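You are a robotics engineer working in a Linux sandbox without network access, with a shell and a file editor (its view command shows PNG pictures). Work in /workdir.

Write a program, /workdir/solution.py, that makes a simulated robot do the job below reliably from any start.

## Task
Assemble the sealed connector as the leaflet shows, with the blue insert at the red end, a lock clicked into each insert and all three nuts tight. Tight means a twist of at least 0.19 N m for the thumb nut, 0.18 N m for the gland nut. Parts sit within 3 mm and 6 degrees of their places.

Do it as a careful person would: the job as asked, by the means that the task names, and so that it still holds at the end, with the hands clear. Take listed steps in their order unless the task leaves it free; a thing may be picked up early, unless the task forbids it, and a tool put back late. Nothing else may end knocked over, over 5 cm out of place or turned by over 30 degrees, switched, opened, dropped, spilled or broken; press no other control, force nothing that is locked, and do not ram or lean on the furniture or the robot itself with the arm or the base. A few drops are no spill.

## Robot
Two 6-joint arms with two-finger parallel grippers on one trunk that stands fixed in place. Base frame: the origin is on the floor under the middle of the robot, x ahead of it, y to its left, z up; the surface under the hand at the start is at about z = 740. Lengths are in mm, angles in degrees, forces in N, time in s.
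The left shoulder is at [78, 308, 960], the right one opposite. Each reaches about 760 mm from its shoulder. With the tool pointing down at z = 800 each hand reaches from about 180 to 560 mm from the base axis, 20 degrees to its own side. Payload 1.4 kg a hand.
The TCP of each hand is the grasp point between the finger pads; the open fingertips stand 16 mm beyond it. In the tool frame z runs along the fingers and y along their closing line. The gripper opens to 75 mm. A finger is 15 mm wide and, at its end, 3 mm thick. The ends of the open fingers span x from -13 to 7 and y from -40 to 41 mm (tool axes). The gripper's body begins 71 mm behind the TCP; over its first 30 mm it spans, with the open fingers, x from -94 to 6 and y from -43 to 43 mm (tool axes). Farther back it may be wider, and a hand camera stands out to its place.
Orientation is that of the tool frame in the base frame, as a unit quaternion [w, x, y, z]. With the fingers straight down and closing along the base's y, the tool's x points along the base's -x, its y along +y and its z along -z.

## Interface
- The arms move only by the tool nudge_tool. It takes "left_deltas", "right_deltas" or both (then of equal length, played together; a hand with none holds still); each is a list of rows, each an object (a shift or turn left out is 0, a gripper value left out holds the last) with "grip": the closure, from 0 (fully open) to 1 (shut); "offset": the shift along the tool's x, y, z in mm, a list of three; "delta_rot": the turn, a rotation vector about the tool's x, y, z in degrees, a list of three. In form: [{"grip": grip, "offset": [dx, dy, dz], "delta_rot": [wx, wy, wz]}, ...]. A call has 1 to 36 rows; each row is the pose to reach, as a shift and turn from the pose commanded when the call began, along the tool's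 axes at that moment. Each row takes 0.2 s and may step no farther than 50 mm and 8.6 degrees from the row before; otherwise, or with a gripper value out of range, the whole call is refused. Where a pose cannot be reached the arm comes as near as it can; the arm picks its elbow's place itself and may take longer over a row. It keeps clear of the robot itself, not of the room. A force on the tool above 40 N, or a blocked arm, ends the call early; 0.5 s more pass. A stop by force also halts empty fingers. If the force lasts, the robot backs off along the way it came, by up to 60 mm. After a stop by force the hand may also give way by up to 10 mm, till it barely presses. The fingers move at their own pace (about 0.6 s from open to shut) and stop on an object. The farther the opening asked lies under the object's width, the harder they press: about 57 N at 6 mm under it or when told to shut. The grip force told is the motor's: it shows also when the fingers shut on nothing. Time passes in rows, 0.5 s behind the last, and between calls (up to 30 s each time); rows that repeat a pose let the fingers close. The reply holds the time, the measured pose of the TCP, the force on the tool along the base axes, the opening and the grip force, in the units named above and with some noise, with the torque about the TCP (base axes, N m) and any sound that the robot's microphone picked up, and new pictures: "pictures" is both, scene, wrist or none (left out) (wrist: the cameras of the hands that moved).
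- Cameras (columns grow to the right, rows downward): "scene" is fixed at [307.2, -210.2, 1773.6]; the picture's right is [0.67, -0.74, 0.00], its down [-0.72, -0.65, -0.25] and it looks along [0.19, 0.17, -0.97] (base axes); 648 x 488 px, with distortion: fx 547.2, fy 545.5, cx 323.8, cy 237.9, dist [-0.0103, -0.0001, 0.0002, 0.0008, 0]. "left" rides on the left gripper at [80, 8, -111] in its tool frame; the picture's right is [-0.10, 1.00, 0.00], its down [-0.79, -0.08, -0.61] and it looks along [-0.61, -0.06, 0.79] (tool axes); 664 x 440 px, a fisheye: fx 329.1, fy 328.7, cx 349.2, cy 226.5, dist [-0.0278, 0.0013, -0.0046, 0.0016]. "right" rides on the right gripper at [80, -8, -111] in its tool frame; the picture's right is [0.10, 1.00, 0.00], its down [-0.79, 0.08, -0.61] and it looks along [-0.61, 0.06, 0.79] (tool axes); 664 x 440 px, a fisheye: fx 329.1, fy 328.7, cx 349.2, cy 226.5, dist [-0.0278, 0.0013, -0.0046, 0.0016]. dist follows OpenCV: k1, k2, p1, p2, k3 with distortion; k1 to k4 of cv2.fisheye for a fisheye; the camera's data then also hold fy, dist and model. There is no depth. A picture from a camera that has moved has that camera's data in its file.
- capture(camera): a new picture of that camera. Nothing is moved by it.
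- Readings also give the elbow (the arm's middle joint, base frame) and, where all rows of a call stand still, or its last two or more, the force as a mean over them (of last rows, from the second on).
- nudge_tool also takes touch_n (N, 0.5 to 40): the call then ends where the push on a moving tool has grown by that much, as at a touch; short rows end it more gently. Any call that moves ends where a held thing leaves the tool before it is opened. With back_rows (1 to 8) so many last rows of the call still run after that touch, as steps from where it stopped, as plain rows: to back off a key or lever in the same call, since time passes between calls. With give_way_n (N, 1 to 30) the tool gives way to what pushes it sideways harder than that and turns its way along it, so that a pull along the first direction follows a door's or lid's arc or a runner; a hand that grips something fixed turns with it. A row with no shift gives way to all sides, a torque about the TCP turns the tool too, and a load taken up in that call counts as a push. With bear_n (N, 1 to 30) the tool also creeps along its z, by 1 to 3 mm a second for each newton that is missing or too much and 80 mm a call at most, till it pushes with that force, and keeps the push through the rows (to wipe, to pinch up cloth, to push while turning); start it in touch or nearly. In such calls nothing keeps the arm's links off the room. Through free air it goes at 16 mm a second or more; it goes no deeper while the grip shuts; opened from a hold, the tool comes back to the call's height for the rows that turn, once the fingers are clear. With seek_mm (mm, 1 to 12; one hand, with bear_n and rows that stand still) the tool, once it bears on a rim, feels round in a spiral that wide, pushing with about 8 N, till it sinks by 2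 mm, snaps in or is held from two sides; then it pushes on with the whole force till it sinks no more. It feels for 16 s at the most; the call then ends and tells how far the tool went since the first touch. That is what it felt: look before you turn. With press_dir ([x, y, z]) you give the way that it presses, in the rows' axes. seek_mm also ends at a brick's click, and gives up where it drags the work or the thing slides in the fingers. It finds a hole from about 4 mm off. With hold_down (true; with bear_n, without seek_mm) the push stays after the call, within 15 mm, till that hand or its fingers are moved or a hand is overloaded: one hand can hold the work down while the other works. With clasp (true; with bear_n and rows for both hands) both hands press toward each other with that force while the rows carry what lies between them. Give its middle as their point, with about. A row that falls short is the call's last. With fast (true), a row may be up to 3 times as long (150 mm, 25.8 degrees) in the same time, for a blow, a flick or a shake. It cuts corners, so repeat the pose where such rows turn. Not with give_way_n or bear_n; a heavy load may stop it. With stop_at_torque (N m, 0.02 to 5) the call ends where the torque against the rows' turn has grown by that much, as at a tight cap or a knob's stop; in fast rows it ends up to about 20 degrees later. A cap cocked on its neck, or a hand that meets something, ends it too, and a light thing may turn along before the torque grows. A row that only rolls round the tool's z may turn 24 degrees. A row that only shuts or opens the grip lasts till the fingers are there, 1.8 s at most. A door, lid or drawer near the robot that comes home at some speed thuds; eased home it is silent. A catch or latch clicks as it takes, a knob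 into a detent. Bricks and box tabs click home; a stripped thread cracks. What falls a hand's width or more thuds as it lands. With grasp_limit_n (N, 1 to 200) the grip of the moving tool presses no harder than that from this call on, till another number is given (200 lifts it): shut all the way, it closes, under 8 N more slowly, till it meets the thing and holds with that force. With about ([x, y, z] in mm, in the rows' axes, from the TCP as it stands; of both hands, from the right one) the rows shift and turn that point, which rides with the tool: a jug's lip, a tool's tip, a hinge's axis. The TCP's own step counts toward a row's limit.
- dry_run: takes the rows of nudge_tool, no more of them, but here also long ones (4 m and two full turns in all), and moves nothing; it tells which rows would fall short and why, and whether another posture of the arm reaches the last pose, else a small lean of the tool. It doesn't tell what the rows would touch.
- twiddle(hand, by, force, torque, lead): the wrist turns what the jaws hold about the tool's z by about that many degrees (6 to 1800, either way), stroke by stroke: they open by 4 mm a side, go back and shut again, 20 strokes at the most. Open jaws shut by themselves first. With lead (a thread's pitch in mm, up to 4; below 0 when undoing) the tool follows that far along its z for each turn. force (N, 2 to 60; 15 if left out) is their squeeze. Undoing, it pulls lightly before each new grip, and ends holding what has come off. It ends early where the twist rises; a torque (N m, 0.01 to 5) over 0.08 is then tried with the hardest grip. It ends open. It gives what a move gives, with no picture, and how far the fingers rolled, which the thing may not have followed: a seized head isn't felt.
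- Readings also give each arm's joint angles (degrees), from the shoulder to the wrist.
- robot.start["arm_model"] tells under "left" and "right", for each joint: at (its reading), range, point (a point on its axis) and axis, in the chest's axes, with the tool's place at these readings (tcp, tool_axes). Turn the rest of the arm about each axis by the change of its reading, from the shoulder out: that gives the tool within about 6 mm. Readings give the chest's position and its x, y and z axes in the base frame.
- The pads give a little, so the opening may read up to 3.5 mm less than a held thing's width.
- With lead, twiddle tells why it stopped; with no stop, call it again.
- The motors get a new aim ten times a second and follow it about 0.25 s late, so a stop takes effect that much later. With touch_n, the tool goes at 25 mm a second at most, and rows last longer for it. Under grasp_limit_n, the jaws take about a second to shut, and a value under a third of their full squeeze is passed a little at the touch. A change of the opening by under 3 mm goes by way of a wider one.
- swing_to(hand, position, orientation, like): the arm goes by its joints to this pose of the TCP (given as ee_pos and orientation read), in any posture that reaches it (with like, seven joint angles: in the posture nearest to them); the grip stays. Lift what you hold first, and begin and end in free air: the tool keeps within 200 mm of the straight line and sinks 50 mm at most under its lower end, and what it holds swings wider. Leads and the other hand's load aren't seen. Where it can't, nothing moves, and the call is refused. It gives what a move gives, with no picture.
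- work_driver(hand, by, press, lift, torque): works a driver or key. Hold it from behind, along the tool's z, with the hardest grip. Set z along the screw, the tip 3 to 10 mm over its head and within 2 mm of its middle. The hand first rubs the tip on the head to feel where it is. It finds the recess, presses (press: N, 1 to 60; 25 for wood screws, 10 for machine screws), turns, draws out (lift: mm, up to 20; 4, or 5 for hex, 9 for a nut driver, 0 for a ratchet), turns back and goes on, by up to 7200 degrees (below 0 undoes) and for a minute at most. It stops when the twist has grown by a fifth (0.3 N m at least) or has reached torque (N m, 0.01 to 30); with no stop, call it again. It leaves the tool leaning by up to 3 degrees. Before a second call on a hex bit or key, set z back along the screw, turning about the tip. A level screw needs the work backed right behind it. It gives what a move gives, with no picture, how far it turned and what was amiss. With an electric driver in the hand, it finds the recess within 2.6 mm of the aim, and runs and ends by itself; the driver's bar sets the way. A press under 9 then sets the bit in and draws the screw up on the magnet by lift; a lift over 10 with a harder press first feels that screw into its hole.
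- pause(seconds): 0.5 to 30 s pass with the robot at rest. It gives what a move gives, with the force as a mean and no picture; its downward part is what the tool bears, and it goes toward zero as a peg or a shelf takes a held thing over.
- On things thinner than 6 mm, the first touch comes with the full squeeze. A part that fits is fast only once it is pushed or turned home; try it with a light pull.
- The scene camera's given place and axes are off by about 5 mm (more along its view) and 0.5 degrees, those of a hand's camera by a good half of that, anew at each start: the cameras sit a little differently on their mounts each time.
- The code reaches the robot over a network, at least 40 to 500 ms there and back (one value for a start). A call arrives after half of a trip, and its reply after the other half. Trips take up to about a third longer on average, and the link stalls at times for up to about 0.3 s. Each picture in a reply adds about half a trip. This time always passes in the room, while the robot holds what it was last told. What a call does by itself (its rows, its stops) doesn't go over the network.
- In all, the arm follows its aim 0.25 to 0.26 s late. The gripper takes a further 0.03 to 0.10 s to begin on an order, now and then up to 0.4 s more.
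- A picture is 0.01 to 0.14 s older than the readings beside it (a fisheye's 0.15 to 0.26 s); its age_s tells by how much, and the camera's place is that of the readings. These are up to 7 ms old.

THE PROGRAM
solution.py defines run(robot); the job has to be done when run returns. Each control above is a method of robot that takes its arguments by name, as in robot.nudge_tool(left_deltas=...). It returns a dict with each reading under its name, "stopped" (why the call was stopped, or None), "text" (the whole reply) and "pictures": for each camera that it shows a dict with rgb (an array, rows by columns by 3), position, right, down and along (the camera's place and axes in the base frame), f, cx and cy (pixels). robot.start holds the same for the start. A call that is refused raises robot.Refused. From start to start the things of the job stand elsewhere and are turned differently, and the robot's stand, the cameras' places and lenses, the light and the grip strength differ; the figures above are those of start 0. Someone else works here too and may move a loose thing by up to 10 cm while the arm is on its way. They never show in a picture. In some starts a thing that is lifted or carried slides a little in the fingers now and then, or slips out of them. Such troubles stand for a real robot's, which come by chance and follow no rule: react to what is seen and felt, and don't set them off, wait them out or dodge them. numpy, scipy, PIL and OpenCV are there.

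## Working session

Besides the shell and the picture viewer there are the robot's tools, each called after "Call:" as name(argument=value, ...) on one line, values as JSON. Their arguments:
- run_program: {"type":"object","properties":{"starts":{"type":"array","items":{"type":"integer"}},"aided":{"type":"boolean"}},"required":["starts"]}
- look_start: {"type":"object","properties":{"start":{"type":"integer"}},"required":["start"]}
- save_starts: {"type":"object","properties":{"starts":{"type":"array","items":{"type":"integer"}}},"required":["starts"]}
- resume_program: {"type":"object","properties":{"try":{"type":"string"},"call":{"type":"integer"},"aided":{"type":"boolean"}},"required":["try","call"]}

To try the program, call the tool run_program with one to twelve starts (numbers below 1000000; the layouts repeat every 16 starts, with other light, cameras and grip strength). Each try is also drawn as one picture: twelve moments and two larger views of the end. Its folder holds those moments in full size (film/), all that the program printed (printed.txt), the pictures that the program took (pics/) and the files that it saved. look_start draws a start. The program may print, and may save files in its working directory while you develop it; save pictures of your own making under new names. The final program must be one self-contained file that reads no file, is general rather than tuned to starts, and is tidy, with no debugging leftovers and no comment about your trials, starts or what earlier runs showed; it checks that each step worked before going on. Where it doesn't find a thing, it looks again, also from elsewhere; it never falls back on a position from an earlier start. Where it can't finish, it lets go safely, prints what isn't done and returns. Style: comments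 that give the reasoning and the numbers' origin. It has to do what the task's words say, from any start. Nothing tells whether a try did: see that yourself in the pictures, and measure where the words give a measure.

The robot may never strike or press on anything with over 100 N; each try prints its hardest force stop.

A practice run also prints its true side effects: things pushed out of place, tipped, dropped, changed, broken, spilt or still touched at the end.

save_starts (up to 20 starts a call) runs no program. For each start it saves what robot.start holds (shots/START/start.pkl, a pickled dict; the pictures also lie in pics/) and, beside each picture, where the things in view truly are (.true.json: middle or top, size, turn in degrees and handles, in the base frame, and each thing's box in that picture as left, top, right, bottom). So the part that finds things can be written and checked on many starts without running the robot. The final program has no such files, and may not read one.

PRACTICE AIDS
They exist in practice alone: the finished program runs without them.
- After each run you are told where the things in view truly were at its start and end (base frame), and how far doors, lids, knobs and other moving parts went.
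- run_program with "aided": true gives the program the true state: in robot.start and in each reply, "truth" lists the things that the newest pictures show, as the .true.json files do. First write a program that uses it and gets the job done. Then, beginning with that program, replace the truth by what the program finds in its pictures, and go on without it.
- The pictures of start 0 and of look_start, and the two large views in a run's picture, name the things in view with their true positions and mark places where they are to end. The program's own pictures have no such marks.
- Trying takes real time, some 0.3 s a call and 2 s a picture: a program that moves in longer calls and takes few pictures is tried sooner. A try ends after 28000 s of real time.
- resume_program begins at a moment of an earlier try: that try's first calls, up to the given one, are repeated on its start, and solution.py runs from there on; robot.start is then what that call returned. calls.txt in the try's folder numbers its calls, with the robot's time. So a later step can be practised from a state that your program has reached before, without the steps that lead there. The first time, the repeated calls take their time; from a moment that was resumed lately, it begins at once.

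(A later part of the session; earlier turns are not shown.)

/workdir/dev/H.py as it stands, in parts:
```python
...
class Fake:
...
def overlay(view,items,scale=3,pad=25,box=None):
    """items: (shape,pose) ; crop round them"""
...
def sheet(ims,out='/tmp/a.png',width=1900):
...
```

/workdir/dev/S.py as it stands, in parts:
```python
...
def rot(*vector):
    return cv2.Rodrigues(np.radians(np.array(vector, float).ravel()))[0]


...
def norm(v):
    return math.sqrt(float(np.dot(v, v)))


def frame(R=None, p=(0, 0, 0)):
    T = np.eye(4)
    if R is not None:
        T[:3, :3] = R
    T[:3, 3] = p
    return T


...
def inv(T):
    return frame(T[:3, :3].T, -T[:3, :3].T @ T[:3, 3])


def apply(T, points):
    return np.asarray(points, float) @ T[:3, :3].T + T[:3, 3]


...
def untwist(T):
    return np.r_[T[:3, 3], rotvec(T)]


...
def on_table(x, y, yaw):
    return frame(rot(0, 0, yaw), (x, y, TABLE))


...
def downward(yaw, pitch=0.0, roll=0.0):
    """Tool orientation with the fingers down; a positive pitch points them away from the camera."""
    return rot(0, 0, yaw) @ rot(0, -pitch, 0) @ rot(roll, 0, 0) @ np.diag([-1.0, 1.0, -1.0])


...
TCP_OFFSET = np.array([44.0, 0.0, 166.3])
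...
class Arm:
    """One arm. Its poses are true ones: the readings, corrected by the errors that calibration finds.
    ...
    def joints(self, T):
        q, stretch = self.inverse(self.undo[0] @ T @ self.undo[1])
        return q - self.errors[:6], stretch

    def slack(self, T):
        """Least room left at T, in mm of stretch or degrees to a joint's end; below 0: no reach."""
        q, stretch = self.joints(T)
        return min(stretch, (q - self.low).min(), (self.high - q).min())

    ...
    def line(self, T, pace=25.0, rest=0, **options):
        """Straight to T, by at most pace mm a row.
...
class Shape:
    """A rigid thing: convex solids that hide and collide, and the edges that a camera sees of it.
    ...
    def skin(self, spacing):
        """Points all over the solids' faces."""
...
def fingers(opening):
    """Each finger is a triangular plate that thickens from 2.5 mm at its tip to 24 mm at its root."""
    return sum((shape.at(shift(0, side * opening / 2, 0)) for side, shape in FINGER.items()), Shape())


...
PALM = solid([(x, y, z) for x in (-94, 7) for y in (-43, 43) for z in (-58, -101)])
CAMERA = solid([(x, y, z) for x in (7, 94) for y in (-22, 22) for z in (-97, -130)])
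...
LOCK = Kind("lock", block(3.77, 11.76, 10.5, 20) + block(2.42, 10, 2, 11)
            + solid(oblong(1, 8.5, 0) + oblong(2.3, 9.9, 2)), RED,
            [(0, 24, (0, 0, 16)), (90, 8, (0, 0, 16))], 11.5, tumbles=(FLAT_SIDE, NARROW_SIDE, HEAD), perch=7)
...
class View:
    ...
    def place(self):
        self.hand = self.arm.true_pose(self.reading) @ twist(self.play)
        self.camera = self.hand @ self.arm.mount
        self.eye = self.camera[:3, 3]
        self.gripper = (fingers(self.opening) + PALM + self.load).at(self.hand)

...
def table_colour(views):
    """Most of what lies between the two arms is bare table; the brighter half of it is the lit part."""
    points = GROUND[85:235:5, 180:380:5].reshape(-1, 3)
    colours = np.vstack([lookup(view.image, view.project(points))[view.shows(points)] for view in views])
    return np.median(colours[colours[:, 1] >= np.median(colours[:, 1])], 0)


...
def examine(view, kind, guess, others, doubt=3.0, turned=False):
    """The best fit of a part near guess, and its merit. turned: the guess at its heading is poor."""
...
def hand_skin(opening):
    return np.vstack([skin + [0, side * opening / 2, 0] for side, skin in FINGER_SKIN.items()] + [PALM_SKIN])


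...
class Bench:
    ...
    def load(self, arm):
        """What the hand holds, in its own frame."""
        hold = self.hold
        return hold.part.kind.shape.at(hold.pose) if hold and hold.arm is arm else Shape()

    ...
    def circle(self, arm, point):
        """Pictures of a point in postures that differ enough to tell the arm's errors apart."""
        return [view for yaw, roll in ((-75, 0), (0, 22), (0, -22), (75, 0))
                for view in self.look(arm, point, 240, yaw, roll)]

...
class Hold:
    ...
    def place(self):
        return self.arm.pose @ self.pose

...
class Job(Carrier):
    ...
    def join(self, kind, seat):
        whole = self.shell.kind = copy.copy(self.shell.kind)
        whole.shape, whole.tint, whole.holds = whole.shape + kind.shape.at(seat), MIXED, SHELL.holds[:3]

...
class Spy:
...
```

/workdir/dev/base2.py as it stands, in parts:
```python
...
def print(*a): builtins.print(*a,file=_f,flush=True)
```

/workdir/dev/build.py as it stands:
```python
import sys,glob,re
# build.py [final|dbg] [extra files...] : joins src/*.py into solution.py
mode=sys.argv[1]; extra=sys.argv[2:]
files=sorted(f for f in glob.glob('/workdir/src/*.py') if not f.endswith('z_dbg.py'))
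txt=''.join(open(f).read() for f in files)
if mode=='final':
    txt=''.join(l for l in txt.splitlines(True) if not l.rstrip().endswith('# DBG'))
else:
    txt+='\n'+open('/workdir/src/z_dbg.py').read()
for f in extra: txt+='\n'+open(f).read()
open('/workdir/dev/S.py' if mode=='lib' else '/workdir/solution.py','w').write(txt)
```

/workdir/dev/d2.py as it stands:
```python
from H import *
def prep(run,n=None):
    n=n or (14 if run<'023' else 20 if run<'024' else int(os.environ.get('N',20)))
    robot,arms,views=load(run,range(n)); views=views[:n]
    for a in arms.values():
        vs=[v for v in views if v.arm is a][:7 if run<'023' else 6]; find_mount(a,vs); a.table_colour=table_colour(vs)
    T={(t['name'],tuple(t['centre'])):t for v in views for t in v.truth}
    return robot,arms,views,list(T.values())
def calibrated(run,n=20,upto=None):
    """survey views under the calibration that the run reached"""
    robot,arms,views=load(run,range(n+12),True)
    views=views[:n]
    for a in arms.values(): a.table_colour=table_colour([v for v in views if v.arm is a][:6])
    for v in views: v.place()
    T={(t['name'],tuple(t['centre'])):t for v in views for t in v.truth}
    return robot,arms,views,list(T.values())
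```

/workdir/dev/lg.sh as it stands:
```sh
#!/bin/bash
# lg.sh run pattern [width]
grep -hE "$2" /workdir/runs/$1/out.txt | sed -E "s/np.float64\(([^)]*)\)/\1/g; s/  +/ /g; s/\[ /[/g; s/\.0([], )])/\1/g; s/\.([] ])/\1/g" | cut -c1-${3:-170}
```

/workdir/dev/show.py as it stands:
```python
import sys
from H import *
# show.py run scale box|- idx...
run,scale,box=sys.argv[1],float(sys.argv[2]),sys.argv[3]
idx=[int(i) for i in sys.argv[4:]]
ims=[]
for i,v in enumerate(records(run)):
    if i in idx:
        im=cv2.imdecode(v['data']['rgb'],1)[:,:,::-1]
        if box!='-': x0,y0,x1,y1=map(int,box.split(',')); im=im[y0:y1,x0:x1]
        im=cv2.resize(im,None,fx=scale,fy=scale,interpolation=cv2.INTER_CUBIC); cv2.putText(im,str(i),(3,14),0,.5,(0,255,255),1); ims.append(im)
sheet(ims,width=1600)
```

```bash
cd /workdir/dev; export OMP_NUM_THREADS=1; grep -hA8 "PICK shell" ../runs/023_start*/out.txt | grep -E "PICK|r 1 at|l 1 at" | cut -c1-140; for s in 5 7 2; do grep -hA14 "PICK shell" ../runs/023_start$s/out.txt | grep -E " 1 at" | cut -c1-140; done; python show.py 023_start4 2 250,60,450,260 111 112 113 114 115 116 117 120
```

```text
[26] PICK shell right cost 9.3 pitch 15 w 54 at [517. -61. 740.] 0 to [430. -80. 740.] 120
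[31] r 1 at [495.4 -61.6 784.8] err [-0.2  0.7 -0.  -0.1  0.3 -0.1] F [-2.1 -1.5 -0.3] w 68.0  
[26] PICK shell right cost 6.0 pitch 15 w 54 at [512. -73. 740.] 0 to [290.   0. 740.] 90
[39] PICK shell right cost 6.0 pitch 15 w 54 at [510. -74. 742.] 0 to [290.   0. 740.] 90
[44] r 1 at [507.7 -75.1 759.2] err [ 0.4 -0.1 -0.7 -0.  -0.3  0.1] F [-0.   0.2  0.2] w 55.2  
[49] PICK shell right cost 6.0 pitch 15 w 54 at [507. -73. 741.] 1 to [290.   0. 740.] 90
[51] r 1 at [505.3 -75.3 785.3] err [-1.2 -0.3  0.8  0.2  0.1 -0.1] F [-0.2  1.5  0.1] w 67.8  
[54] r 1 at [506.7 -74.8 758.3] err [ 0.4 -0.2 -0.2 -0.2  0.2 -0.1] F [-0.9 -0.2  0.3] w 55.4  
[26] PICK shell right cost 7.0 pitch 15 w 54 at [528. -41. 740.] 0 to [ 370. -100.  740.] 30
[26] PICK shell right cost 9.6 pitch 15 w 4.6 at [477. -12. 740.] 0 to [ 430. -170.  740.] -105
[31] r 1 at [477.7 -13.9 795.9] err [ 1.  -1.8 -0.3  0.2 -0.1 -0.3] F [-3.2 -1.9  0.3] w 18.8  
[34] r 1 at [507.6 -45.3 758.7] err [ 0.7  0.5 -0.5  0.   0.1 -0.1] F [-0.8 -0.4  0.7] w 55.2  
[31] r 1 at [477.7 -13.9 795.9] err [ 1.  -1.8 -0.3  0.2 -0.1 -0.3] F [-3.2 -1.9  0.3] w 18.8  
[34] r 1 at [476.7 -11.4 772.3] err [ 0.2  0.5  0.1  0.2 -0.   0.3] F [ 0.4 -0.4  1.3] w 4.0  
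[31] r 1 at [495.4 -61.6 784.8] err [-0.2  0.7 -0.  -0.1  0.3 -0.1] F [-2.1 -1.5 -0.3] w 68.0  
[34] r 1 at [495.7 -62.3 761.3] err [ 0.3 -0.3 -0.1  0.1 -0.1  0.2] F [-0.2 -0.3  2. ] w 55.4  
```

View /tmp/a.png

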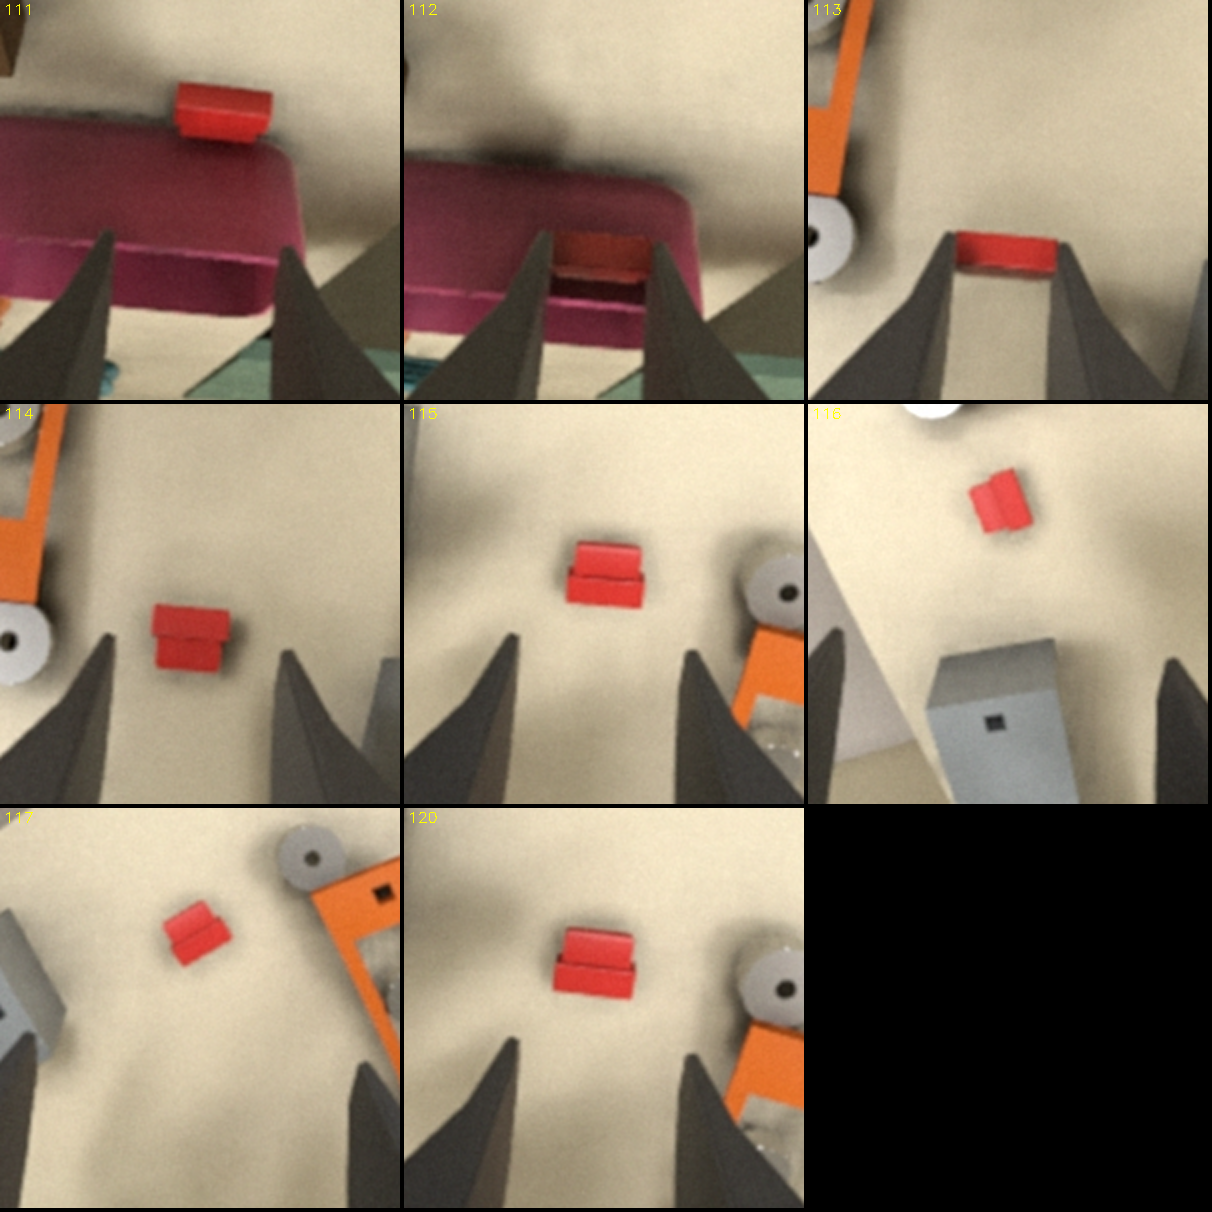

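```bash
cd /workdir; for s in 5 4 7 2; do dev/lg.sh 023_start$s "CONFIRM" | awk '{k=$3; m=($4 ~ /^[0-9-]/)?$4:$5; printf "%s:%s ", substr(k,1,3), m}'; echo; done; dev/lg.sh 023_start5 "HAND" | sed -E 's/^\[[0-9]+\] HAND //' | awk '{printf "%s | ", $0}' | cut -c1-2200
```

```text
she:0.9 she:0.86 blu:0.96 blu:0.98 blu:0.96 whi:0.04 whi:0.9 gre:0.95 gre:0.96 gre:0.99 yel:0.98 loc:0.88 loc:0.93 loc:0.77 loc:0.78 loc:0.96 loc:0.87 gas:0.93 hoo:0.92 she:0.8 hoo:0.89 she:0.82 hoo:0.89 she:0.92 hoo:0.91 hoo:0.93 she:0.73 hoo:0.86 she:0.71 hoo:0.84 
she:0.88 she:0.87 she:0.86 she:0.9 blu:0 blu:1 blu:0.94 blu:1 whi:0.08 she:0.81 whi:0.03 whi:0.91 gre:1 gre:0.87 gre:0.99 yel:1 loc:0.89 loc:0.95 loc:0.85 loc:0.84 loc:0.91 loc:0.64 loc:0.46 loc:0.6 she:0.64 she:0.69 she:0.66 she:0.66 she:0.63 
she:0.89 she:0.9 blu:0.99 blu:0.95 blu:0.98 whi:0.41 she:0.91 she:0.91 whi:0 she:0.91 whi:-0.01 she:0.92 whi:0.43 she:0.91 
she:0.86 she:0.87 blu:0.89 blu:0.12 blu:0.9 blu:0.93 whi:0.22 she:0.91 she:0.91 she:0.89 she:0.9 she:0.91 
0.77 500 [0.2 0.1 -0.8] [0 -0 -0.3] 55.2 | 0.73 499 [0.1 0 -0.1] [0 0.1 -0 ] 55.2 | 0.85 111 [0.4 -0.1 -0.1] [0.1 1.9 -0.8] 29.4 | 0.87 114 [0.4 -0.1 -0.9] [0.2 -1.3 -0.3] 29.4 | 0.96 118 [-0 -0.2 -0.7] [0.2 -1.2 0.1] 29.4 | 0.82 118 [0.7 0.1 -0.9] [-0.3 0.4 -0.1] 29.4 | 0.87 118 [0.1 -0 -0.4] [0.1 -0.4 -0.3] 29.4 | 0.88 118 [-0.4 0.1 0.3] [-0 -0.6 -0.2] 29.2 | 0.93 116 [0 -0 0] [0.2 0.7 0.2] 29.2 | 0.93 116 [0 0 0] [-0.1 0.2 -0 ] 29.2 | 0.87 118 [0.9 0.2 0.4] [-0.2 1.5 0.1] 29.2 | 0.93 118 [0.2 0.1 -0.5] [-0 -0.5 -0 ] 29.2 | 0.92 114 [-0.1 -0.1 -0.3] [0.1 -0.7 0.1] 29.4 | 0.93 116 [0.6 -0.3 -0.7] [0.3 0.2 0.2] 29.4 | 0.92 116 [-0 -0 -0.1] [0.1 -0.4 -0.4] 29.4 | 0.97 118 [0.4 0.2 -0.7] [-0.1 -0.3 0 ] 29.4 | 0.97 118 [0.2 -0.2 -0.1] [0.5 0.8 0.2] 29.4 | 0.93 118 [0 -0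 -0.1] [0.2 -0.1 -0.1] 29.4 | 0.84 64 [-1.5 0.2 1.5] [-0.2 3 0.5] 23.0 | 0.77 64 [0.4 0.2 -0.5] [-0.1 1.9 0.1] 23.0 | 0.82 64 [0.1 -0 0 ] [-0.2 0.3 0.1] 23.0 | 0.84 64 [-1.8 -0.1 1.5] [0.2 1 -0.4] 23.0 | 0.85 65 [-0.5 -0 0.9] [-0 2.5 -0 ] 22.8 | 0.77 65 [0.2 0.2 -0.3] [0 0.1 -0 ] 22.8 | 0.72 64 [-0.4 0.1 1 ] [-0.1 2.9 0.1] 22.8 | 0.82 65 [-0.7 0.2 1.8] [-0.2 1.7 0.3] 22.8 | 0.83 65 [-0.4 0 0.5] [-0 -0.2 0.1] 22.8 | 0.71 71 [1 0 -0.5] [0 -1.1 -0.1] 22.8 | 0.77 69 [-0 0.2 -0.1] [0.1 3 -0 ] 22.8 | 0.86 65 [-2 -0.2 2.1] [0.2 4.6 -0.1] 23.0 | 0.83 64 [-0.1 0.1 0.2] [0.1 1 -0.2] 23.0 | 0.84 65 [0.3 0.1 -0.5] [0.1 -0.2 0.1] 23.0 | 0.88 321 [-0.3 -0 -0.2] [-0.3 0.1 0.1] 50.8 | 0.89 320 [-0 -0.1 0.1] [-0.4 -0 0.1] 50.8 | 0.86 320 [-0 -0 -0] [0 0 0] 50.8 | 0.85 280 [0.4 -0.2 0.6] [-0.2 -0.4 0.2] 51.8 | 0.83 280 [0.1 -0 -0.1] [0.1 0.1 -0.1] 51.8 | 0.86 280 [-0 0.1 0.1] [0.1 -0 0 ] 51.8 | 0.89 279 [0.2 -0.2 0.1] [-0.1 0.1 -0 ] 51.8 | 0.85 279 [0 -0 -0.1] [0.1 0 -0 ] 51.8 | 0.9 279 [-0 0.1 0.1] [-0.1 -0 0.1] 51.8 | 0.88 279 [-0.3 -0.2 -0.8] [-0.4 0.2 0.1] 51.8 | 0.85 279 [0.1 -0 -0.1] [0.1 -0 -0 ] 51.8 | 0.88 279 [-0 0.1 0.1] [-0.2 0 0.1] 51.8 | 0.86 279 [-0.2 0.1 -0.4] [0.5 1 -0.1] 51.8 | 0.84 279 [0.1 -0.1 -0 ] [0 0.1 -0.1] 51.8 | 0.86 279 [0.1 -0 -0.1] [0 0 0] 51.8 | 0.87 279 [-0 0.1 0.1] [-0.2 -0 0 ] 51.8 | 0.88 279 [-0.4 -0.2 0.2] [-0.5 -0.1 0.1] 51.8 | 0.83 279 [0.1 -0 -0.1] [-0.1 0 -0 ] 51.8 | 0.89 279 [-0
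```

```bash
cd /workdir; awk -F'[][]' '$2>=58 && $2<=100' runs/023_start2/out.txt | grep -E "stopped in|PICK|CONFIRM|PUT|HAND" | sed -E "s/np.float64\(([^)]*)\)/\1/g; s/  +/ /g; s/\[ /[/g; s/\.0([], )])/\1/g; s/\.([] ])/\1/g" | cut -c1-175 | head -24;  awk -F'[][]' '$2>=50 && $2<=63' runs/023_start2/out.txt | grep -E "PICK|CONFIRM|PUT|HAND" | sed -E "s/  +/ /g" | cut -c1-150
```

```text
[58] l 7 at [308.3 10.6 819 ] err [-1.6 0.8 41.5 0.5 0.6 0.7] F [1.1 0 11.9] w 29.4 stops so far: 3, the hardest at 48 N | stopped in row 2 (left hand): the force on the tool 
[58] PUT [1.2 2 37.5 0.6 -0.5 0.7] [1.1 0 11.9]
[61] CONFIRM blue insert 0.12 [2.2 5.5 -4.7 -0.2 0.3 5.2] TRUE [335, -1, 794] yaw -91 tilt 0 foot 776.0
[79] PICK blue insert right cost 1.7 pitch 5 w 30 at [314 -2 761] 0 to [448 -110 747] 120
[80] CONFIRM blue insert 0.9 [4.5 3 15.8 -0.4 0 -0.2] TRUE [335, -1, 794] yaw -91 tilt 0 foot 776.0
[80] PICK blue insert right cost 1.8 pitch 5 w 30 at [317 -6 777] 1 to [448 -110 747] 120
[81] CONFIRM blue insert 0.93 [0.2 0.6 1.4 0 0.3 0.2] TRUE [335, -1, 794] yaw -91 tilt 0 foot 776.0
[87] HAND 0.84 116 [0.3 0 0.7] [-0.1 0.8 0.1] 29.4
[90] HAND 0.89 117 [0.5 -0.1 -0.6] [-0.2 0.4 0.1] 29.4
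[91] HAND 0.88 117 [-0 0.1 -0.1] [-0.1 -0.2 0.3] 29.4
[54] HAND 0.92 118 [ 1.1 0.1 -1.3] [-0.2 0.5 -0.2] 29.4
[55] HAND 0.9 118 [ 0.1 -0. 0.1] [0.3 0.2 0.1] 29.4
[58] PUT [ 1.2 2. 37.5 0.6 -0.5 0.7] [ 1.1 0. 11.9]
[61] CONFIRM blue insert 0.12 [ 2.2 5.5 -4.7 -0.2 0.3 5.2] TRUE [335.0, -1.0, 794.0] yaw -91.0 tilt 0 foot 776.0
```

```bash
cd /workdir/dev; export OMP_NUM_THREADS=1; cat > e6.py <<'E'
from d4 import *
run='023_start4'
robot,arms,views=load(run,list(range(12))+[111,114,115,116,117,118,119,120],True)
for a in arms.values(): a.table_colour=table_colour([v for v in views[:12] if v.arm is a])
ims=[]
for i in (114,115,116,117,119,120):
    v=views[i]; v.place(); out=[]
    for rest in LOCK.rests:
        P=on_table(441,-201,0)@rest
        best=max((examine(v,LOCK,on_table(441,-201,y)@rest,Shape(),3,True) for y in(0,90)),key=lambda p:p[0]); out.append((round(float(best[0]),2),apply(best[1],LOCK.middle).round().tolist()))
        if rest is LOCK.rests[1]: ims.append(overlay(v,[(LOCK.shape,best[1])],6,10))
    print(i,out)
v=views[111]; v.place(); m,P=examine(v,LOCK,on_table(325,255,0),Shape(),6,True); print(m); ims.append(overlay(v,[(LOCK.shape,P)],6,10))
sheet(ims,width=1500)
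E
python e6.py
```

```text
114 [(0.66, [442.0, -208.0, 751.0]), (0.74, [440.0, -202.0, 742.0]), (0.61, [438.0, -208.0, 753.0]), (0.46, [439.0, -198.0, 763.0])]
115 [(0.68, [440.0, -198.0, 741.0]), (0.96, [440.0, -201.0, 743.0]), (0.6, [442.0, -212.0, 762.0]), (0.42, [442.0, -205.0, 741.0])]
116 [(0.48, [439.0, -206.0, 749.0]), (0.61, [438.0, -202.0, 745.0]), (0.43, [437.0, -206.0, 748.0]), (0.39, [436.0, -207.0, 749.0])]
117 [(0.81, [438.0, -199.0, 746.0]), (0.82, [439.0, -200.0, 740.0]), (0.46, [439.0, -209.0, 750.0]), (0.69, [438.0, -198.0, 750.0])]
119 [(0.66, [435.0, -198.0, 747.0]), (0.68, [441.0, -201.0, 741.0]), (0.47, [440.0, -203.0, 744.0]), (0.53, [438.0, -197.0, 749.0])]
120 [(0.65, [441.0, -198.0, 742.0]), (0.98, [440.0, -202.0, 743.0]), (0.62, [442.0, -212.0, 763.0]), (0.57, [441.0, -199.0, 731.0])]
0.3279435671682154
```

View /tmp/a.png

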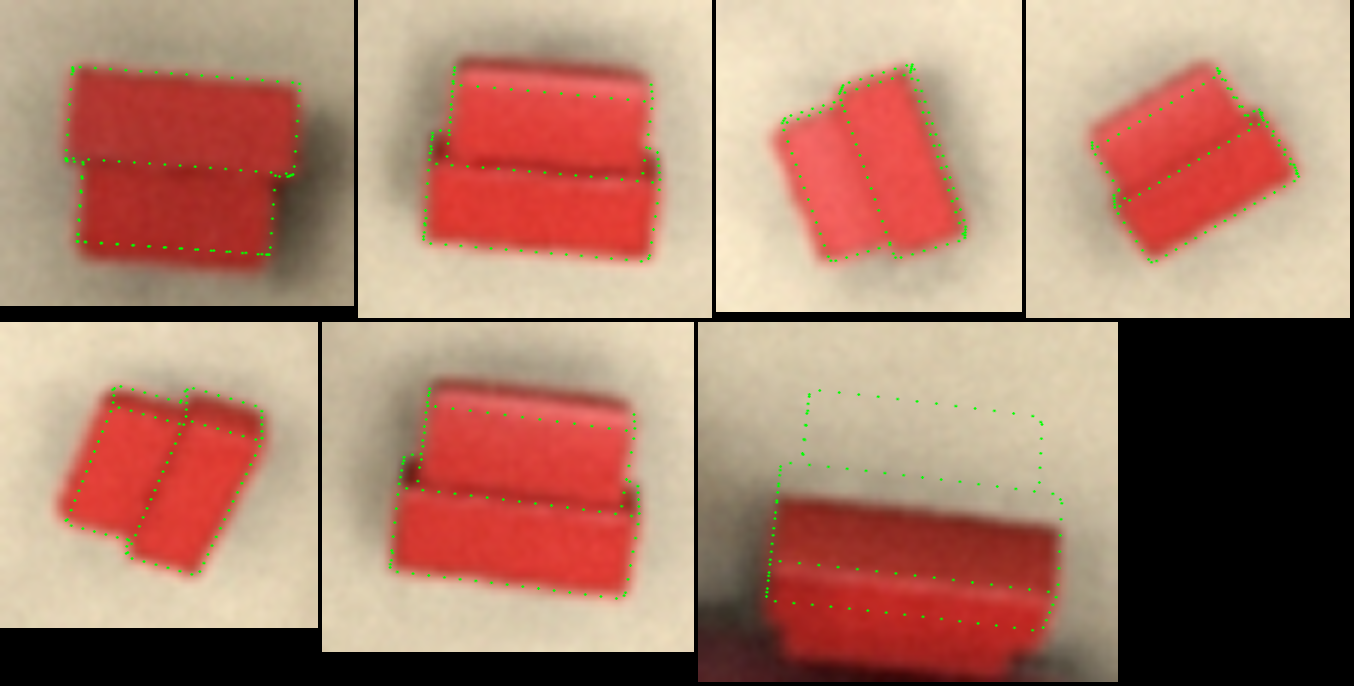

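```bash
cd /workdir; dev/lg.sh 023_start4 "FOUND lock|(PICK|CONFIRM) lock" 150 | sed -n '1p;9,13p'; cd dev; export OMP_NUM_THREADS=1; cat > e6.py <<'E'
from d4 import *
run='023_start4'
robot,arms,views=load(run,list(range(20))+[111],True)
for a in arms.values(): a.table_colour=table_colour([v for v in views[:12] if v.arm is a])
ims=[]
v=views[111]; v.place(); t=[t for t in v.truth if 'lock' in t['name'] and t['tilt']>45][0]; print(t['centre'],t['yaw'],t['size'],v.eye.round(),v.hand[:3,2].round(2))
for rest in LOCK.rests[:2]:
    m,P=max((examine(v,LOCK,on_table(*t['centre'][:2],y)@rest,Shape(),5,True) for y in(0,90)),key=lambda p:p[0]); print(m,apply(P,LOCK.middle)); ims.append(overlay(v,[(LOCK.shape,P)],6,14))
sheet(ims,width=1500)
E
python e6.py
```

```text
[26] FOUND lock [(0.89, 597, 155, 739, 0), (0.86, 530, 287, 739, 0), (0.75, 323, 266, 745, 90), (0.7, 531, 239, 746, 90)]
[317] PICK lock right cost 5.6 pitch -45 w 24 at [323 266 745] 90 to [440 -210 740] 90
[318] CONFIRM lock 0.91 [-5.8 0 -0.7 0.8 0.2 -0.2] TRUE [325, 255, 744] yaw 95 tilt 90 foot 740.0
[332] CONFIRM lock 0.64 [1.1 -2 0.7 0.1 0.1 -0.8] TRUE [440, -200, 744] yaw -90 tilt 90 foot 740.0
[332] PICK lock right cost 1.5 pitch 5 w 24 at [442 -208 741] 0 to [275 17 774] 87
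[334] CONFIRM lock 0.46 [-3.6 3.7 -1 -0.1 0 0.2] TRUE [440, -200, 744] yaw -90 tilt 90 foot 740.0
[325.0, 255.0, 744.0] 95.0 [8.0, 24.0, 20.0] [338. 103. 829.] [-0.02  0.7  -0.71]
0.5305953136807254 [324.34521579 264.76698384 744.79707985]
0.9207920792079208 [322.844953   255.76512064 750.71877603]
```

View /tmp/a.png

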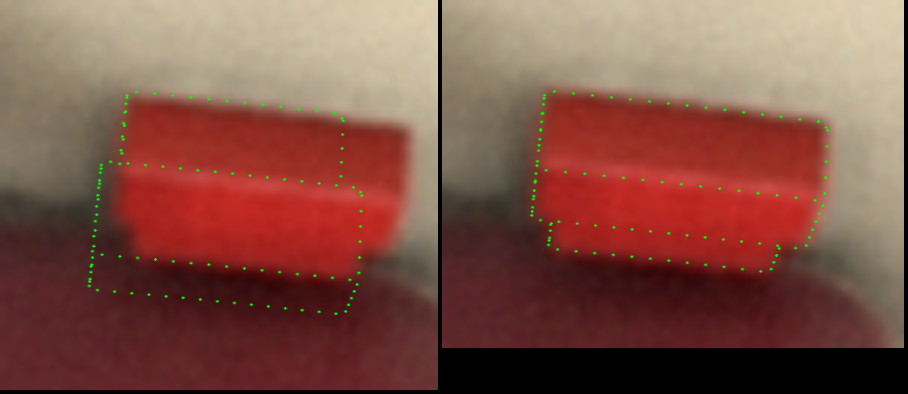

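```bash
cd /workdir; awk -F'[][]' '$2>=325 && $2<=349' runs/023_start5/out.txt | grep -E "SHELL|DOWN|INSPECT|view" | sed -E "s/np.float64\(([^)]*)\)/\1/g; s/  +/ /g; s/\[ /[/g; s/\.0([], )])/\1/g; s/\.([] ])/\1/g" | cut -c1-130 | tr '\n' '|'; n=$(grep -B3 "INSPECT hood" runs/023_start5/out.txt | grep view | head -1 | awk '{print $3}'); cd dev; python show.py 023_start5 1.1 - $n $((n-1))
```

```text
[328] view 85|[329] view 86|[329] SHELL 0.72 534 [1.1 -0.1 -1.6 -0.1 -0.7 -0.2] [371 -85] 26|[330] view 87|[330] SHELL 0.78 356 [0.1 -0.2 -0.5 0.2 -0 0 ] [372 -85] 25|[333] DOWN 84.5 83.5 [-0.4 0.2 -1.7] 0|[334] DOWN 81.5 80.6 [-0.2 0.3 -1 ] 0|[335] DOWN 78.5 78.3 [0.1 0.4 -2.6] 0|[336] DOWN 75.5 75.2 [1.1 1.7 -1.3] 0|[337] DOWN 72.5 72.2 [-0.1 0.8 -1.5] 0|[338] DOWN 69.5 68.8 [0.3 0.1 -1.9] 0|[339] DOWN 66.5 66.1 [0.9 -1.2 -1.2] 0|[340] DOWN 63.5 62.9 [0.3 0.3 -1.7] 0|[341] DOWN 60.5 61.2 [-0.5 -0.6 -2 ] 0|[342] DOWN 57.5 57.9 [-0.4 -0.1 -1.8] 0|[343] DOWN 45.5 45.5 [0.1 -0.7 -1 ] 0|[344] DOWN 33.5 34.2 [1.1 -0.1 -0.9] 0|[345] DOWN 21.5 22 [-1.2 -1.5 1.7] 0|[346] DOWN 18.5 21.1 [-3.1 -1.9 8.5] 0|[349] view 88|[349] SHELL 0.65 40 [-3.8 1.1 -1.9 -0.1 -0.2 0.1] [372 -85] 25|[349] INSPECT hood 0.48 232 [0.4 -0.3 4.6 0.3 -0.5 0.1] TRUE [373, -85, 789] yaw 25 tilt 0 foot 761.0|
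```

View /tmp/a.png

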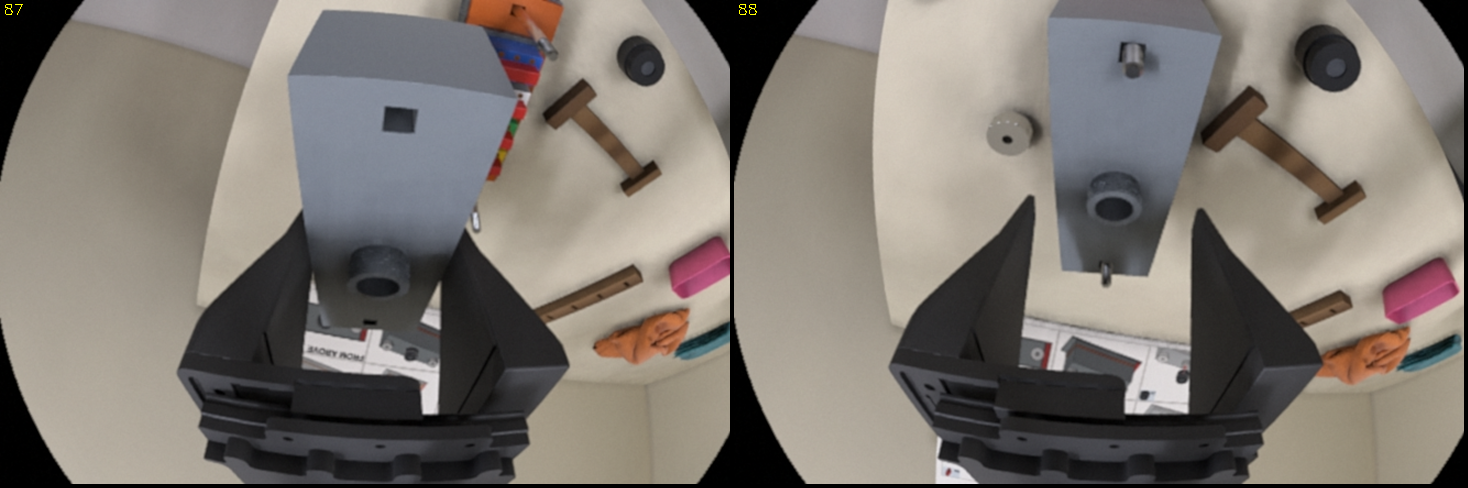

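```bash
cd /workdir/dev; cat > x_probe.py <<'E'
def run(robot):
    import re
    robot = Spy(robot); j = Job(robot); out = []
    arm = j.arms[1]
    for z, bearing, pitch, yaw in itertools.product((760, 830, 910), (-10, 25, 55, 75), (-30, -12, 0, 25), (0, 90, -90)):
        P = [frame(rot(0, 0, bearing) @ rot(0, -pitch, 0) @ downward(yaw), (*(arm.base + rot(0, 0, bearing) @ [r, 0, 0])[:2], z)) for r in range(380, 130, -10)]
        P = [T for T in P if arm.slack(T) > 1]
        if not P: continue
        rows = [{"offset": s[:3].tolist(), "delta_rot": s[3:].tolist()} for s in (untwist(inv(arm.aim) @ T) for T in P)]
        try: t = robot.dry_run(right_deltas=rows)['text']
        except robot.Refused as e: t = 'REFUSED ' + str(e)
        out.append(((z, bearing, pitch, yaw), P, t))
    pickle.dump(out, open('probe.pkl', 'wb'))
E
python build.py dbg x_probe.py
```

```text
(no output)
```

Call:
run_program(starts=[7], aided=true)

```text
start 7: the program ran to its end; ended at 45 s after 144 calls; force stops 0; side effects: none; picture: runs/024_start7/film.png
truly, at the start (base frame, mm): connector shell middle [480.0, -15.0, 780.0], turned -90.0 degrees; blue contact insert middle [559.0, 34.0, 758.0], turned -78.0 degrees; white contact insert middle [531.0, 121.0, 758.0], turned 69.0 degrees; green contact insert middle [554.0, 172.0, 758.0], turned 38.0 degrees; yellow contact insert middle [368.0, 108.0, 758.0], turned -13.0 degrees; gasket middle [294.0, -8.0, 749.0], turned 107.0 degrees; connector hood middle [553.0, -192.0, 768.0], turned -168.0 degrees; insert lock middle [290.0, 124.0, 750.0], turned 140.0 degrees; insert lock middle [440.0, 128.0, 750.0], turned 110.0 degrees; insert lock middle [440.0, 222.0, 757.0], turned 3.0 degrees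; insert lock middle [630.0, 175.0, 750.0], turned -122.0 degrees; thumb nut middle [381.0, -155.0, 747.0], turned -85.0 degrees; thumb nut middle [305.0, -144.0, 747.0], turned -140.0 degrees; gland nut middle [291.0, -241.0, 749.0], turned 149.0 degrees; gasket rest middle [353.0, -15.0, 746.0], turned -90.0 degrees; clothes peg middle [350.0, 430.0, 745.0], turned -10.0 degrees
truly, at the end (base frame, mm): connector shell middle [480.0, -15.0, 780.0], turned -90.0 degrees; blue contact insert middle [559.0, 34.0, 758.0], turned -78.0 degrees; white contact insert middle [531.0, 121.0, 758.0], turned 69.0 degrees; green contact insert middle [554.0, 172.0, 758.0], turned 38.0 degrees; yellow contact insert middle [368.0, 108.0, 758.0], turned -13.0 degrees; gasket middle [294.0, -8.0, 749.0], turned 107.0 degrees; connector hood middle [553.0, -192.0, 768.0], turned -168.0 degrees; insert lock middle [290.0, 124.0, 750.0], turned 140.0 degrees; insert lock middle [440.0, 128.0, 750.0], turned 110.0 degrees; insert lock middle [440.0, 222.0, 757.0], turned 3.0 degrees; insert lock middle [630.0, 175.0, 750.0], turned -122.0 degrees; thumb nut middle [381.0, -155.0, 747.0], turned -85.0 degrees; thumb nut middle [305.0, -144.0, 747.0], turned -140.0 degrees; gland nut middle [291.0, -241.0, 749.0], turned 149.0 degrees; gasket rest middle [353.0, -15.0, 746.0], turned -90.0 degrees; clothes peg middle [350.0, 430.0, 745.0], turned -10.0 degrees
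```

```bash
cd /workdir/dev; cat > e7.py <<'E'
from H import *
import re
out=pickle.load(open('/workdir/runs/024_start7/probe.pkl','rb'))
robot=Fake(pickle.load(open('/workdir/runs/024_start7/start.pkl','rb'))); arm=Arm(robot,'right')
k=0; rows=[]
for key,P,t in out:
    t=' '.join(l for l in t.split('\n') if 'row' in l)
    if k<1 and 'body' in t: print(key,len(P),t[:400]); k+=1
    m=re.findall(r'row (\d+)[^;]*?: ([a-z ]+)',t)
    if not m: rows.append((key,None,P[-1],'ok')); continue
    i=int(m[0][0])-1; rows.append((key,i,P[min(i,len(P)-1)],m[0][1]))
R=lambda T,pts:np.linalg.norm((apply(T,pts)-arm.base)[:,:2],axis=1).min()
ok=[]
for key,i,T,why in rows:
    f=(round(R(T,[[0,0,0]])),round(R(T,CAMERA.corners)),round(R(T,PALM.corners)),round(R(T,[-TCP_OFFSET])),*arm.joints(T)[0][:4].round().astype(int).tolist())
    if i is None: ok.append((key,f))
    elif key[3]!=-90 or 1: print(key,why[:8]+why[-4:],f) if key[1] in(-10,55) and key[0]!=830 or key[1]==75 and key[0]==760 else 0
print(len(ok),ok[:5])
E
python e7.py | tr -d ',' | awk '{printf "%s%s", $0, (NR%2? " || ":"\n")}' | cut -c1-520
```

```text
(760 -10 -30 -90) 25 right hand would fall short: row 25 (row 25: the arm would meet the robot's body; short by 8.0 mm and 0.0 degrees; no clear posture reaches the last pose from here; it does with the tool turned by [3.0 15.0 0.0] degrees about the base axes) || (760 -10 -30 -90) the arm obot (140 170 132 227 -21 29 137 43)
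(760 -10 -12 90) the arm obot (150 149 120 190 3 14 151 27) || (760 -10 -12 -90) the arm obot (160 159 130 199 -23 15 149 27)
(760 -10 0 0) the arm obot (140 51 140 184 -10 9 156 15) || (760 -10 0 90) the arm obot (160 138 117 166 5 6 160 14)
(760 -10 0 -90) the arm obot (180 158 137 185 -24 9 155 15) || (760 -10 25 0) the arm obot (240 102 196 210 -10 9 157 -11)
(760 55 -30 0) the arm obot (240 208 266 361 55 50 99 60) || (760 55 -30 90) the arm obot (330 360 322 415 61 57 80 73)
(760 55 -30 -90) the arm obot (250 280 242 336 47 43 108 59) || (760 55 -12 0) the arm obot (260 190 269 338 55 37 113 41)
(760 55 -12 90) the arm obot (360 359 330 397 61 46 94 52) || (760 55 -12 -90) the arm obot (230 229 200 268 46 26 132 34)
(760 55 0 0) the arm obot (270 177 266 314 55 29 124 27) || (760 55 0 90) the arm obot (370 348 327 373 62 38 107 35)
(760 55 0 -90) the arm obot (240 218 197 244 45 19 142 20) || (760 55 25 0) the arm obot (320 181 274 290 55 22 138 -5)
(760 55 25 90) the arm obot (380 305 298 313 63 29 133 -6) || (760 55 25 -90) the arm obot (370 295 288 303 47 28 135 -8)
(760 75 -30 0) the arm obot (350 318 375 471 75 73 52 85) || (760 75 -30 90) the arm obot (380 410 372 465 80 69 56 86)
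(760 75 -30 -90) the arm obot (380 410 372 465 70 69 56 86) || (760 75 -12 0) the arm obot (380 309 388 458 75 59 71 62)
(760 75 -12 90) the arm obot (380 379 350 417 81 49 87 55) || (760 75 -12 -90) the arm obot (380 379 350 417 69 49 87 55)
(760 75 0 0) the arm obot (380 287 375 424 75 47 90 43) || (760 75 0 90) the arm obot (380 358 337 383 82 40 104 36)
(760 75 0 -90) the arm obot (380 358 337 383 68 40 104 36) || (760 75 25 0) the arm obot (380 241 334 350 75 30 123 2)
(760 75 25 90) the arm obot (380 305 298 313 83 29 133 -6) || (760 75 25 -90) the arm obot (380 305 298 313 67 29 133 -6)
(910 -10 0 0) the arm obot (140 51 140 184 -10 -18 136 62) || (910 -10 25 0) the arm obot (200 64 157 170 -10 -30 143 41)
(910 -10 25 90) the arm obot (140 65 59 82 22 -55 155 59) || (910 -10 25 -90) the arm obot (150 75 69 91 -39 -52 154 56)
(910 55 0 0) the arm obot (140 51 140 184 55 -18 136 62) || (910 55 25 0) the arm obot (200 64 157 170 55 -30 143 41)
(910 55 25 90) the arm obot (140 65 59 82 87 -55 155 59) || (910 55 25 -90) the arm obot (150 75 69 91 26 -52 154 56)
41 [((760 -10 -30 0) (140 109 169 261 -10 38 128 44)) ((760 -10 -30 90) (140 170 132 227 1 29 137 43)) ((760 -10 -12 0) (140 72 151 218 -10 20 145 27)) ((760 -10 25 90) (210 135 129 146 7 7 172 -23)) ((760 -10 25 -90) (210 135 129 146 -27 7 172 -23))] || 
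```

```bash
cd /workdir/dev; cat > e7.py <<'E'
from H import *
import re
out=pickle.load(open('/workdir/runs/024_start7/probe.pkl','rb'))
robot=Fake(pickle.load(open('/workdir/runs/024_start7/start.pkl','rb'))); arm=Arm(robot,'right')
good=[];bad=[]
for key,P,t in out:
    t=' '.join(l for l in t.split('\n') if 'row' in l)
    m=re.findall(r'row (\d+): ([a-z ]+)',t)
    i=int(m[0][0])-1 if m else len(P)
    good+=P[:i]; 
    if m and i>0: bad.append((key,P[i]))
pickle.dump((good,bad),open('/tmp/gb.pkl','wb'))
pts=hand_skin(75)
im=np.full((620,1500,3),255,np.uint8)
G=np.vstack([apply(T,pts[::3]) for T in good])
for k,(a,b) in enumerate(((740,790),(790,850),(850,910),(910,980),(980,1060))):
    for p in G[(G[:,2]>a)&(G[:,2]<b)]:
        u,v=int(k*300+p[0]*.6),int(300-p[1]*.6)
        if p[0]<480 and 0<=v<620: im[v:v+2,u:u+2]=(0,160,0)
    for x in range(0,401,100): cv2.line(im,(int(k*300+x*.6),0),(int(k*300+x*.6),620),(200,200,200))
    cv2.line(im,(0,300),(1500,300),(200,200,200)); cv2.circle(im,(int(k*300+36),480),4,(0,0,255),-1)
cv2.imwrite('/tmp/a.png',im[200:])
print(' | '.join(f"{k[0]},{k[1]},{k[2]},{k[3]}:{T[0,3]:.0f},{T[1,3]:.0f}" for k,T in bad if k[1]>0))
print(robot.start['chest position'])
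E
python e7.py
```

```text
760,25,-30,90:223,-224 | 760,25,-30,-90:187,-241 | 760,25,-12,90:241,-216 | 760,25,-12,-90:205,-232 | 760,25,0,0:187,-241 | 760,25,0,90:250,-211 | 760,25,0,-90:214,-228 | 760,25,25,0:286,-194 | 760,25,25,90:277,-199 | 760,25,25,-90:259,-207 | 760,55,-30,0:198,-104 | 760,55,-30,90:249,-30 | 760,55,-30,-90:203,-95 | 760,55,-12,0:209,-87 | 760,55,-12,90:266,-5 | 760,55,-12,-90:192,-112 | 760,55,0,0:215,-79 | 760,55,0,90:272,3 | 760,55,0,-90:198,-104 | 760,55,25,0:243,-38 | 760,55,25,-90:272,3 | 830,25,-30,0:187,-241 | 830,25,-30,90:196,-237 | 830,25,-30,-90:196,-237 | 830,25,-12,0:187,-241 | 830,25,-12,90:214,-228 | 830,25,-12,-90:196,-237 | 830,25,0,0:205,-232 | 830,25,0,90:223,-224 | 830,25,0,-90:205,-232 | 830,25,25,0:223,-224 | 830,25,25,90:268,-203 | 830,25,25,-90:232,-220 | 830,55,-30,0:203,-95 | 830,55,-30,90:198,-104 | 830,55,-30,-90:192,-112 | 830,55,-12,0:203,-95 | 830,55,-12,90:215,-79 | 830,55,-12,-90:192,-112 | 830,55,0,0:203,-95 | 830,55,0,90:226,-63 | 830,55,0,-90:192,-112 | 830,55,25,0:215,-79 | 830,55,25,-90:209,-87 | 910,25,0,0:187,-241 | 910,25,25,0:241,-216 | 910,25,25,90:187,-241 | 910,25,25,-90:196,-237 | 910,55,0,0:140,-185 | 910,55,25,0:175,-136 | 910,55,25,90:140,-185 | 910,55,25,-90:146,-177 | 910,75,0,0:96,-165 | 910,75,25,0:112,-107 | 910,75,25,90:96,-165 | 910,75,25,-90:99,-155
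[-0.1, -0.1, 960.1]
```

View /tmp/a.png

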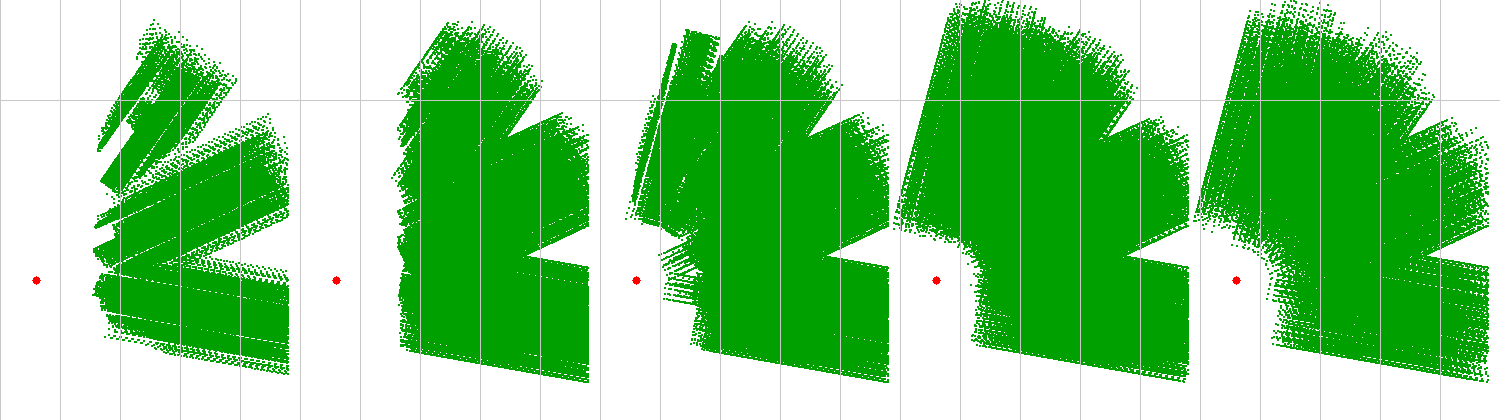

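```bash
cd /workdir/dev; cat > e8.py <<'E'
from H import *
good,bad=pickle.load(open('/tmp/gb.pkl','rb'))
robot=Fake(pickle.load(open('/workdir/runs/024_start7/start.pkl','rb'))); arm=Arm(robot,'right')
pts=np.vstack([(PALM+CAMERA).skin(30),fingers(75).corners]); print(len(pts))
for X,Z,R in((160,860,65),(165,870,65),(168,880,70),(172,880,70),(175,890,70)):
    def c(T):
        p=apply(T,pts); return min(np.maximum(p[:,0]-X,p[:,2]-Z).min(),np.linalg.norm((p-arm.base)[:,:2],axis=1).min()-R)
    g=np.array([c(T) for T in good]); b=np.array([c(T) for k,T in bad])
    print(X,Z,R,'good refused',(g<0).sum(),g.min().round(),'bad allowed',[(k,round(x)) for (k,T),x in zip(bad,b) if x>0][:9],(b>0).sum())
E
python e8.py
```

```text
168
160 860 65 good refused 47 -15.0 bad allowed [((760, -10, 0, -90), 1), ((760, 25, -30, 90), 7), ((760, 25, -12, 90), 2), ((760, 25, 25, 90), 2), ((760, 55, -30, 90), 5), ((760, 55, -12, 0), 0), ((760, 55, -12, 90), 7), ((760, 55, 0, 90), 3), ((830, -10, -12, -90), 1)] 31
165 870 65 good refused 81 -20.0 bad allowed [((760, 25, -30, 90), 2), ((760, 55, -30, 90), 0), ((760, 55, -12, 90), 2), ((830, -10, 0, 0), 1), ((830, -10, 0, -90), 3), ((830, 25, 0, 0), 1), ((830, 25, 0, 90), 5), ((830, 55, -12, 90), 2), ((830, 55, 0, 90), 6)] 9
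168 880 70 good refused 248 -25.0 bad allowed [] 0
172 880 70 good refused 279 -28.0 bad allowed [] 0
175 890 70 good refused 381 -35.0 bad allowed [] 0
```

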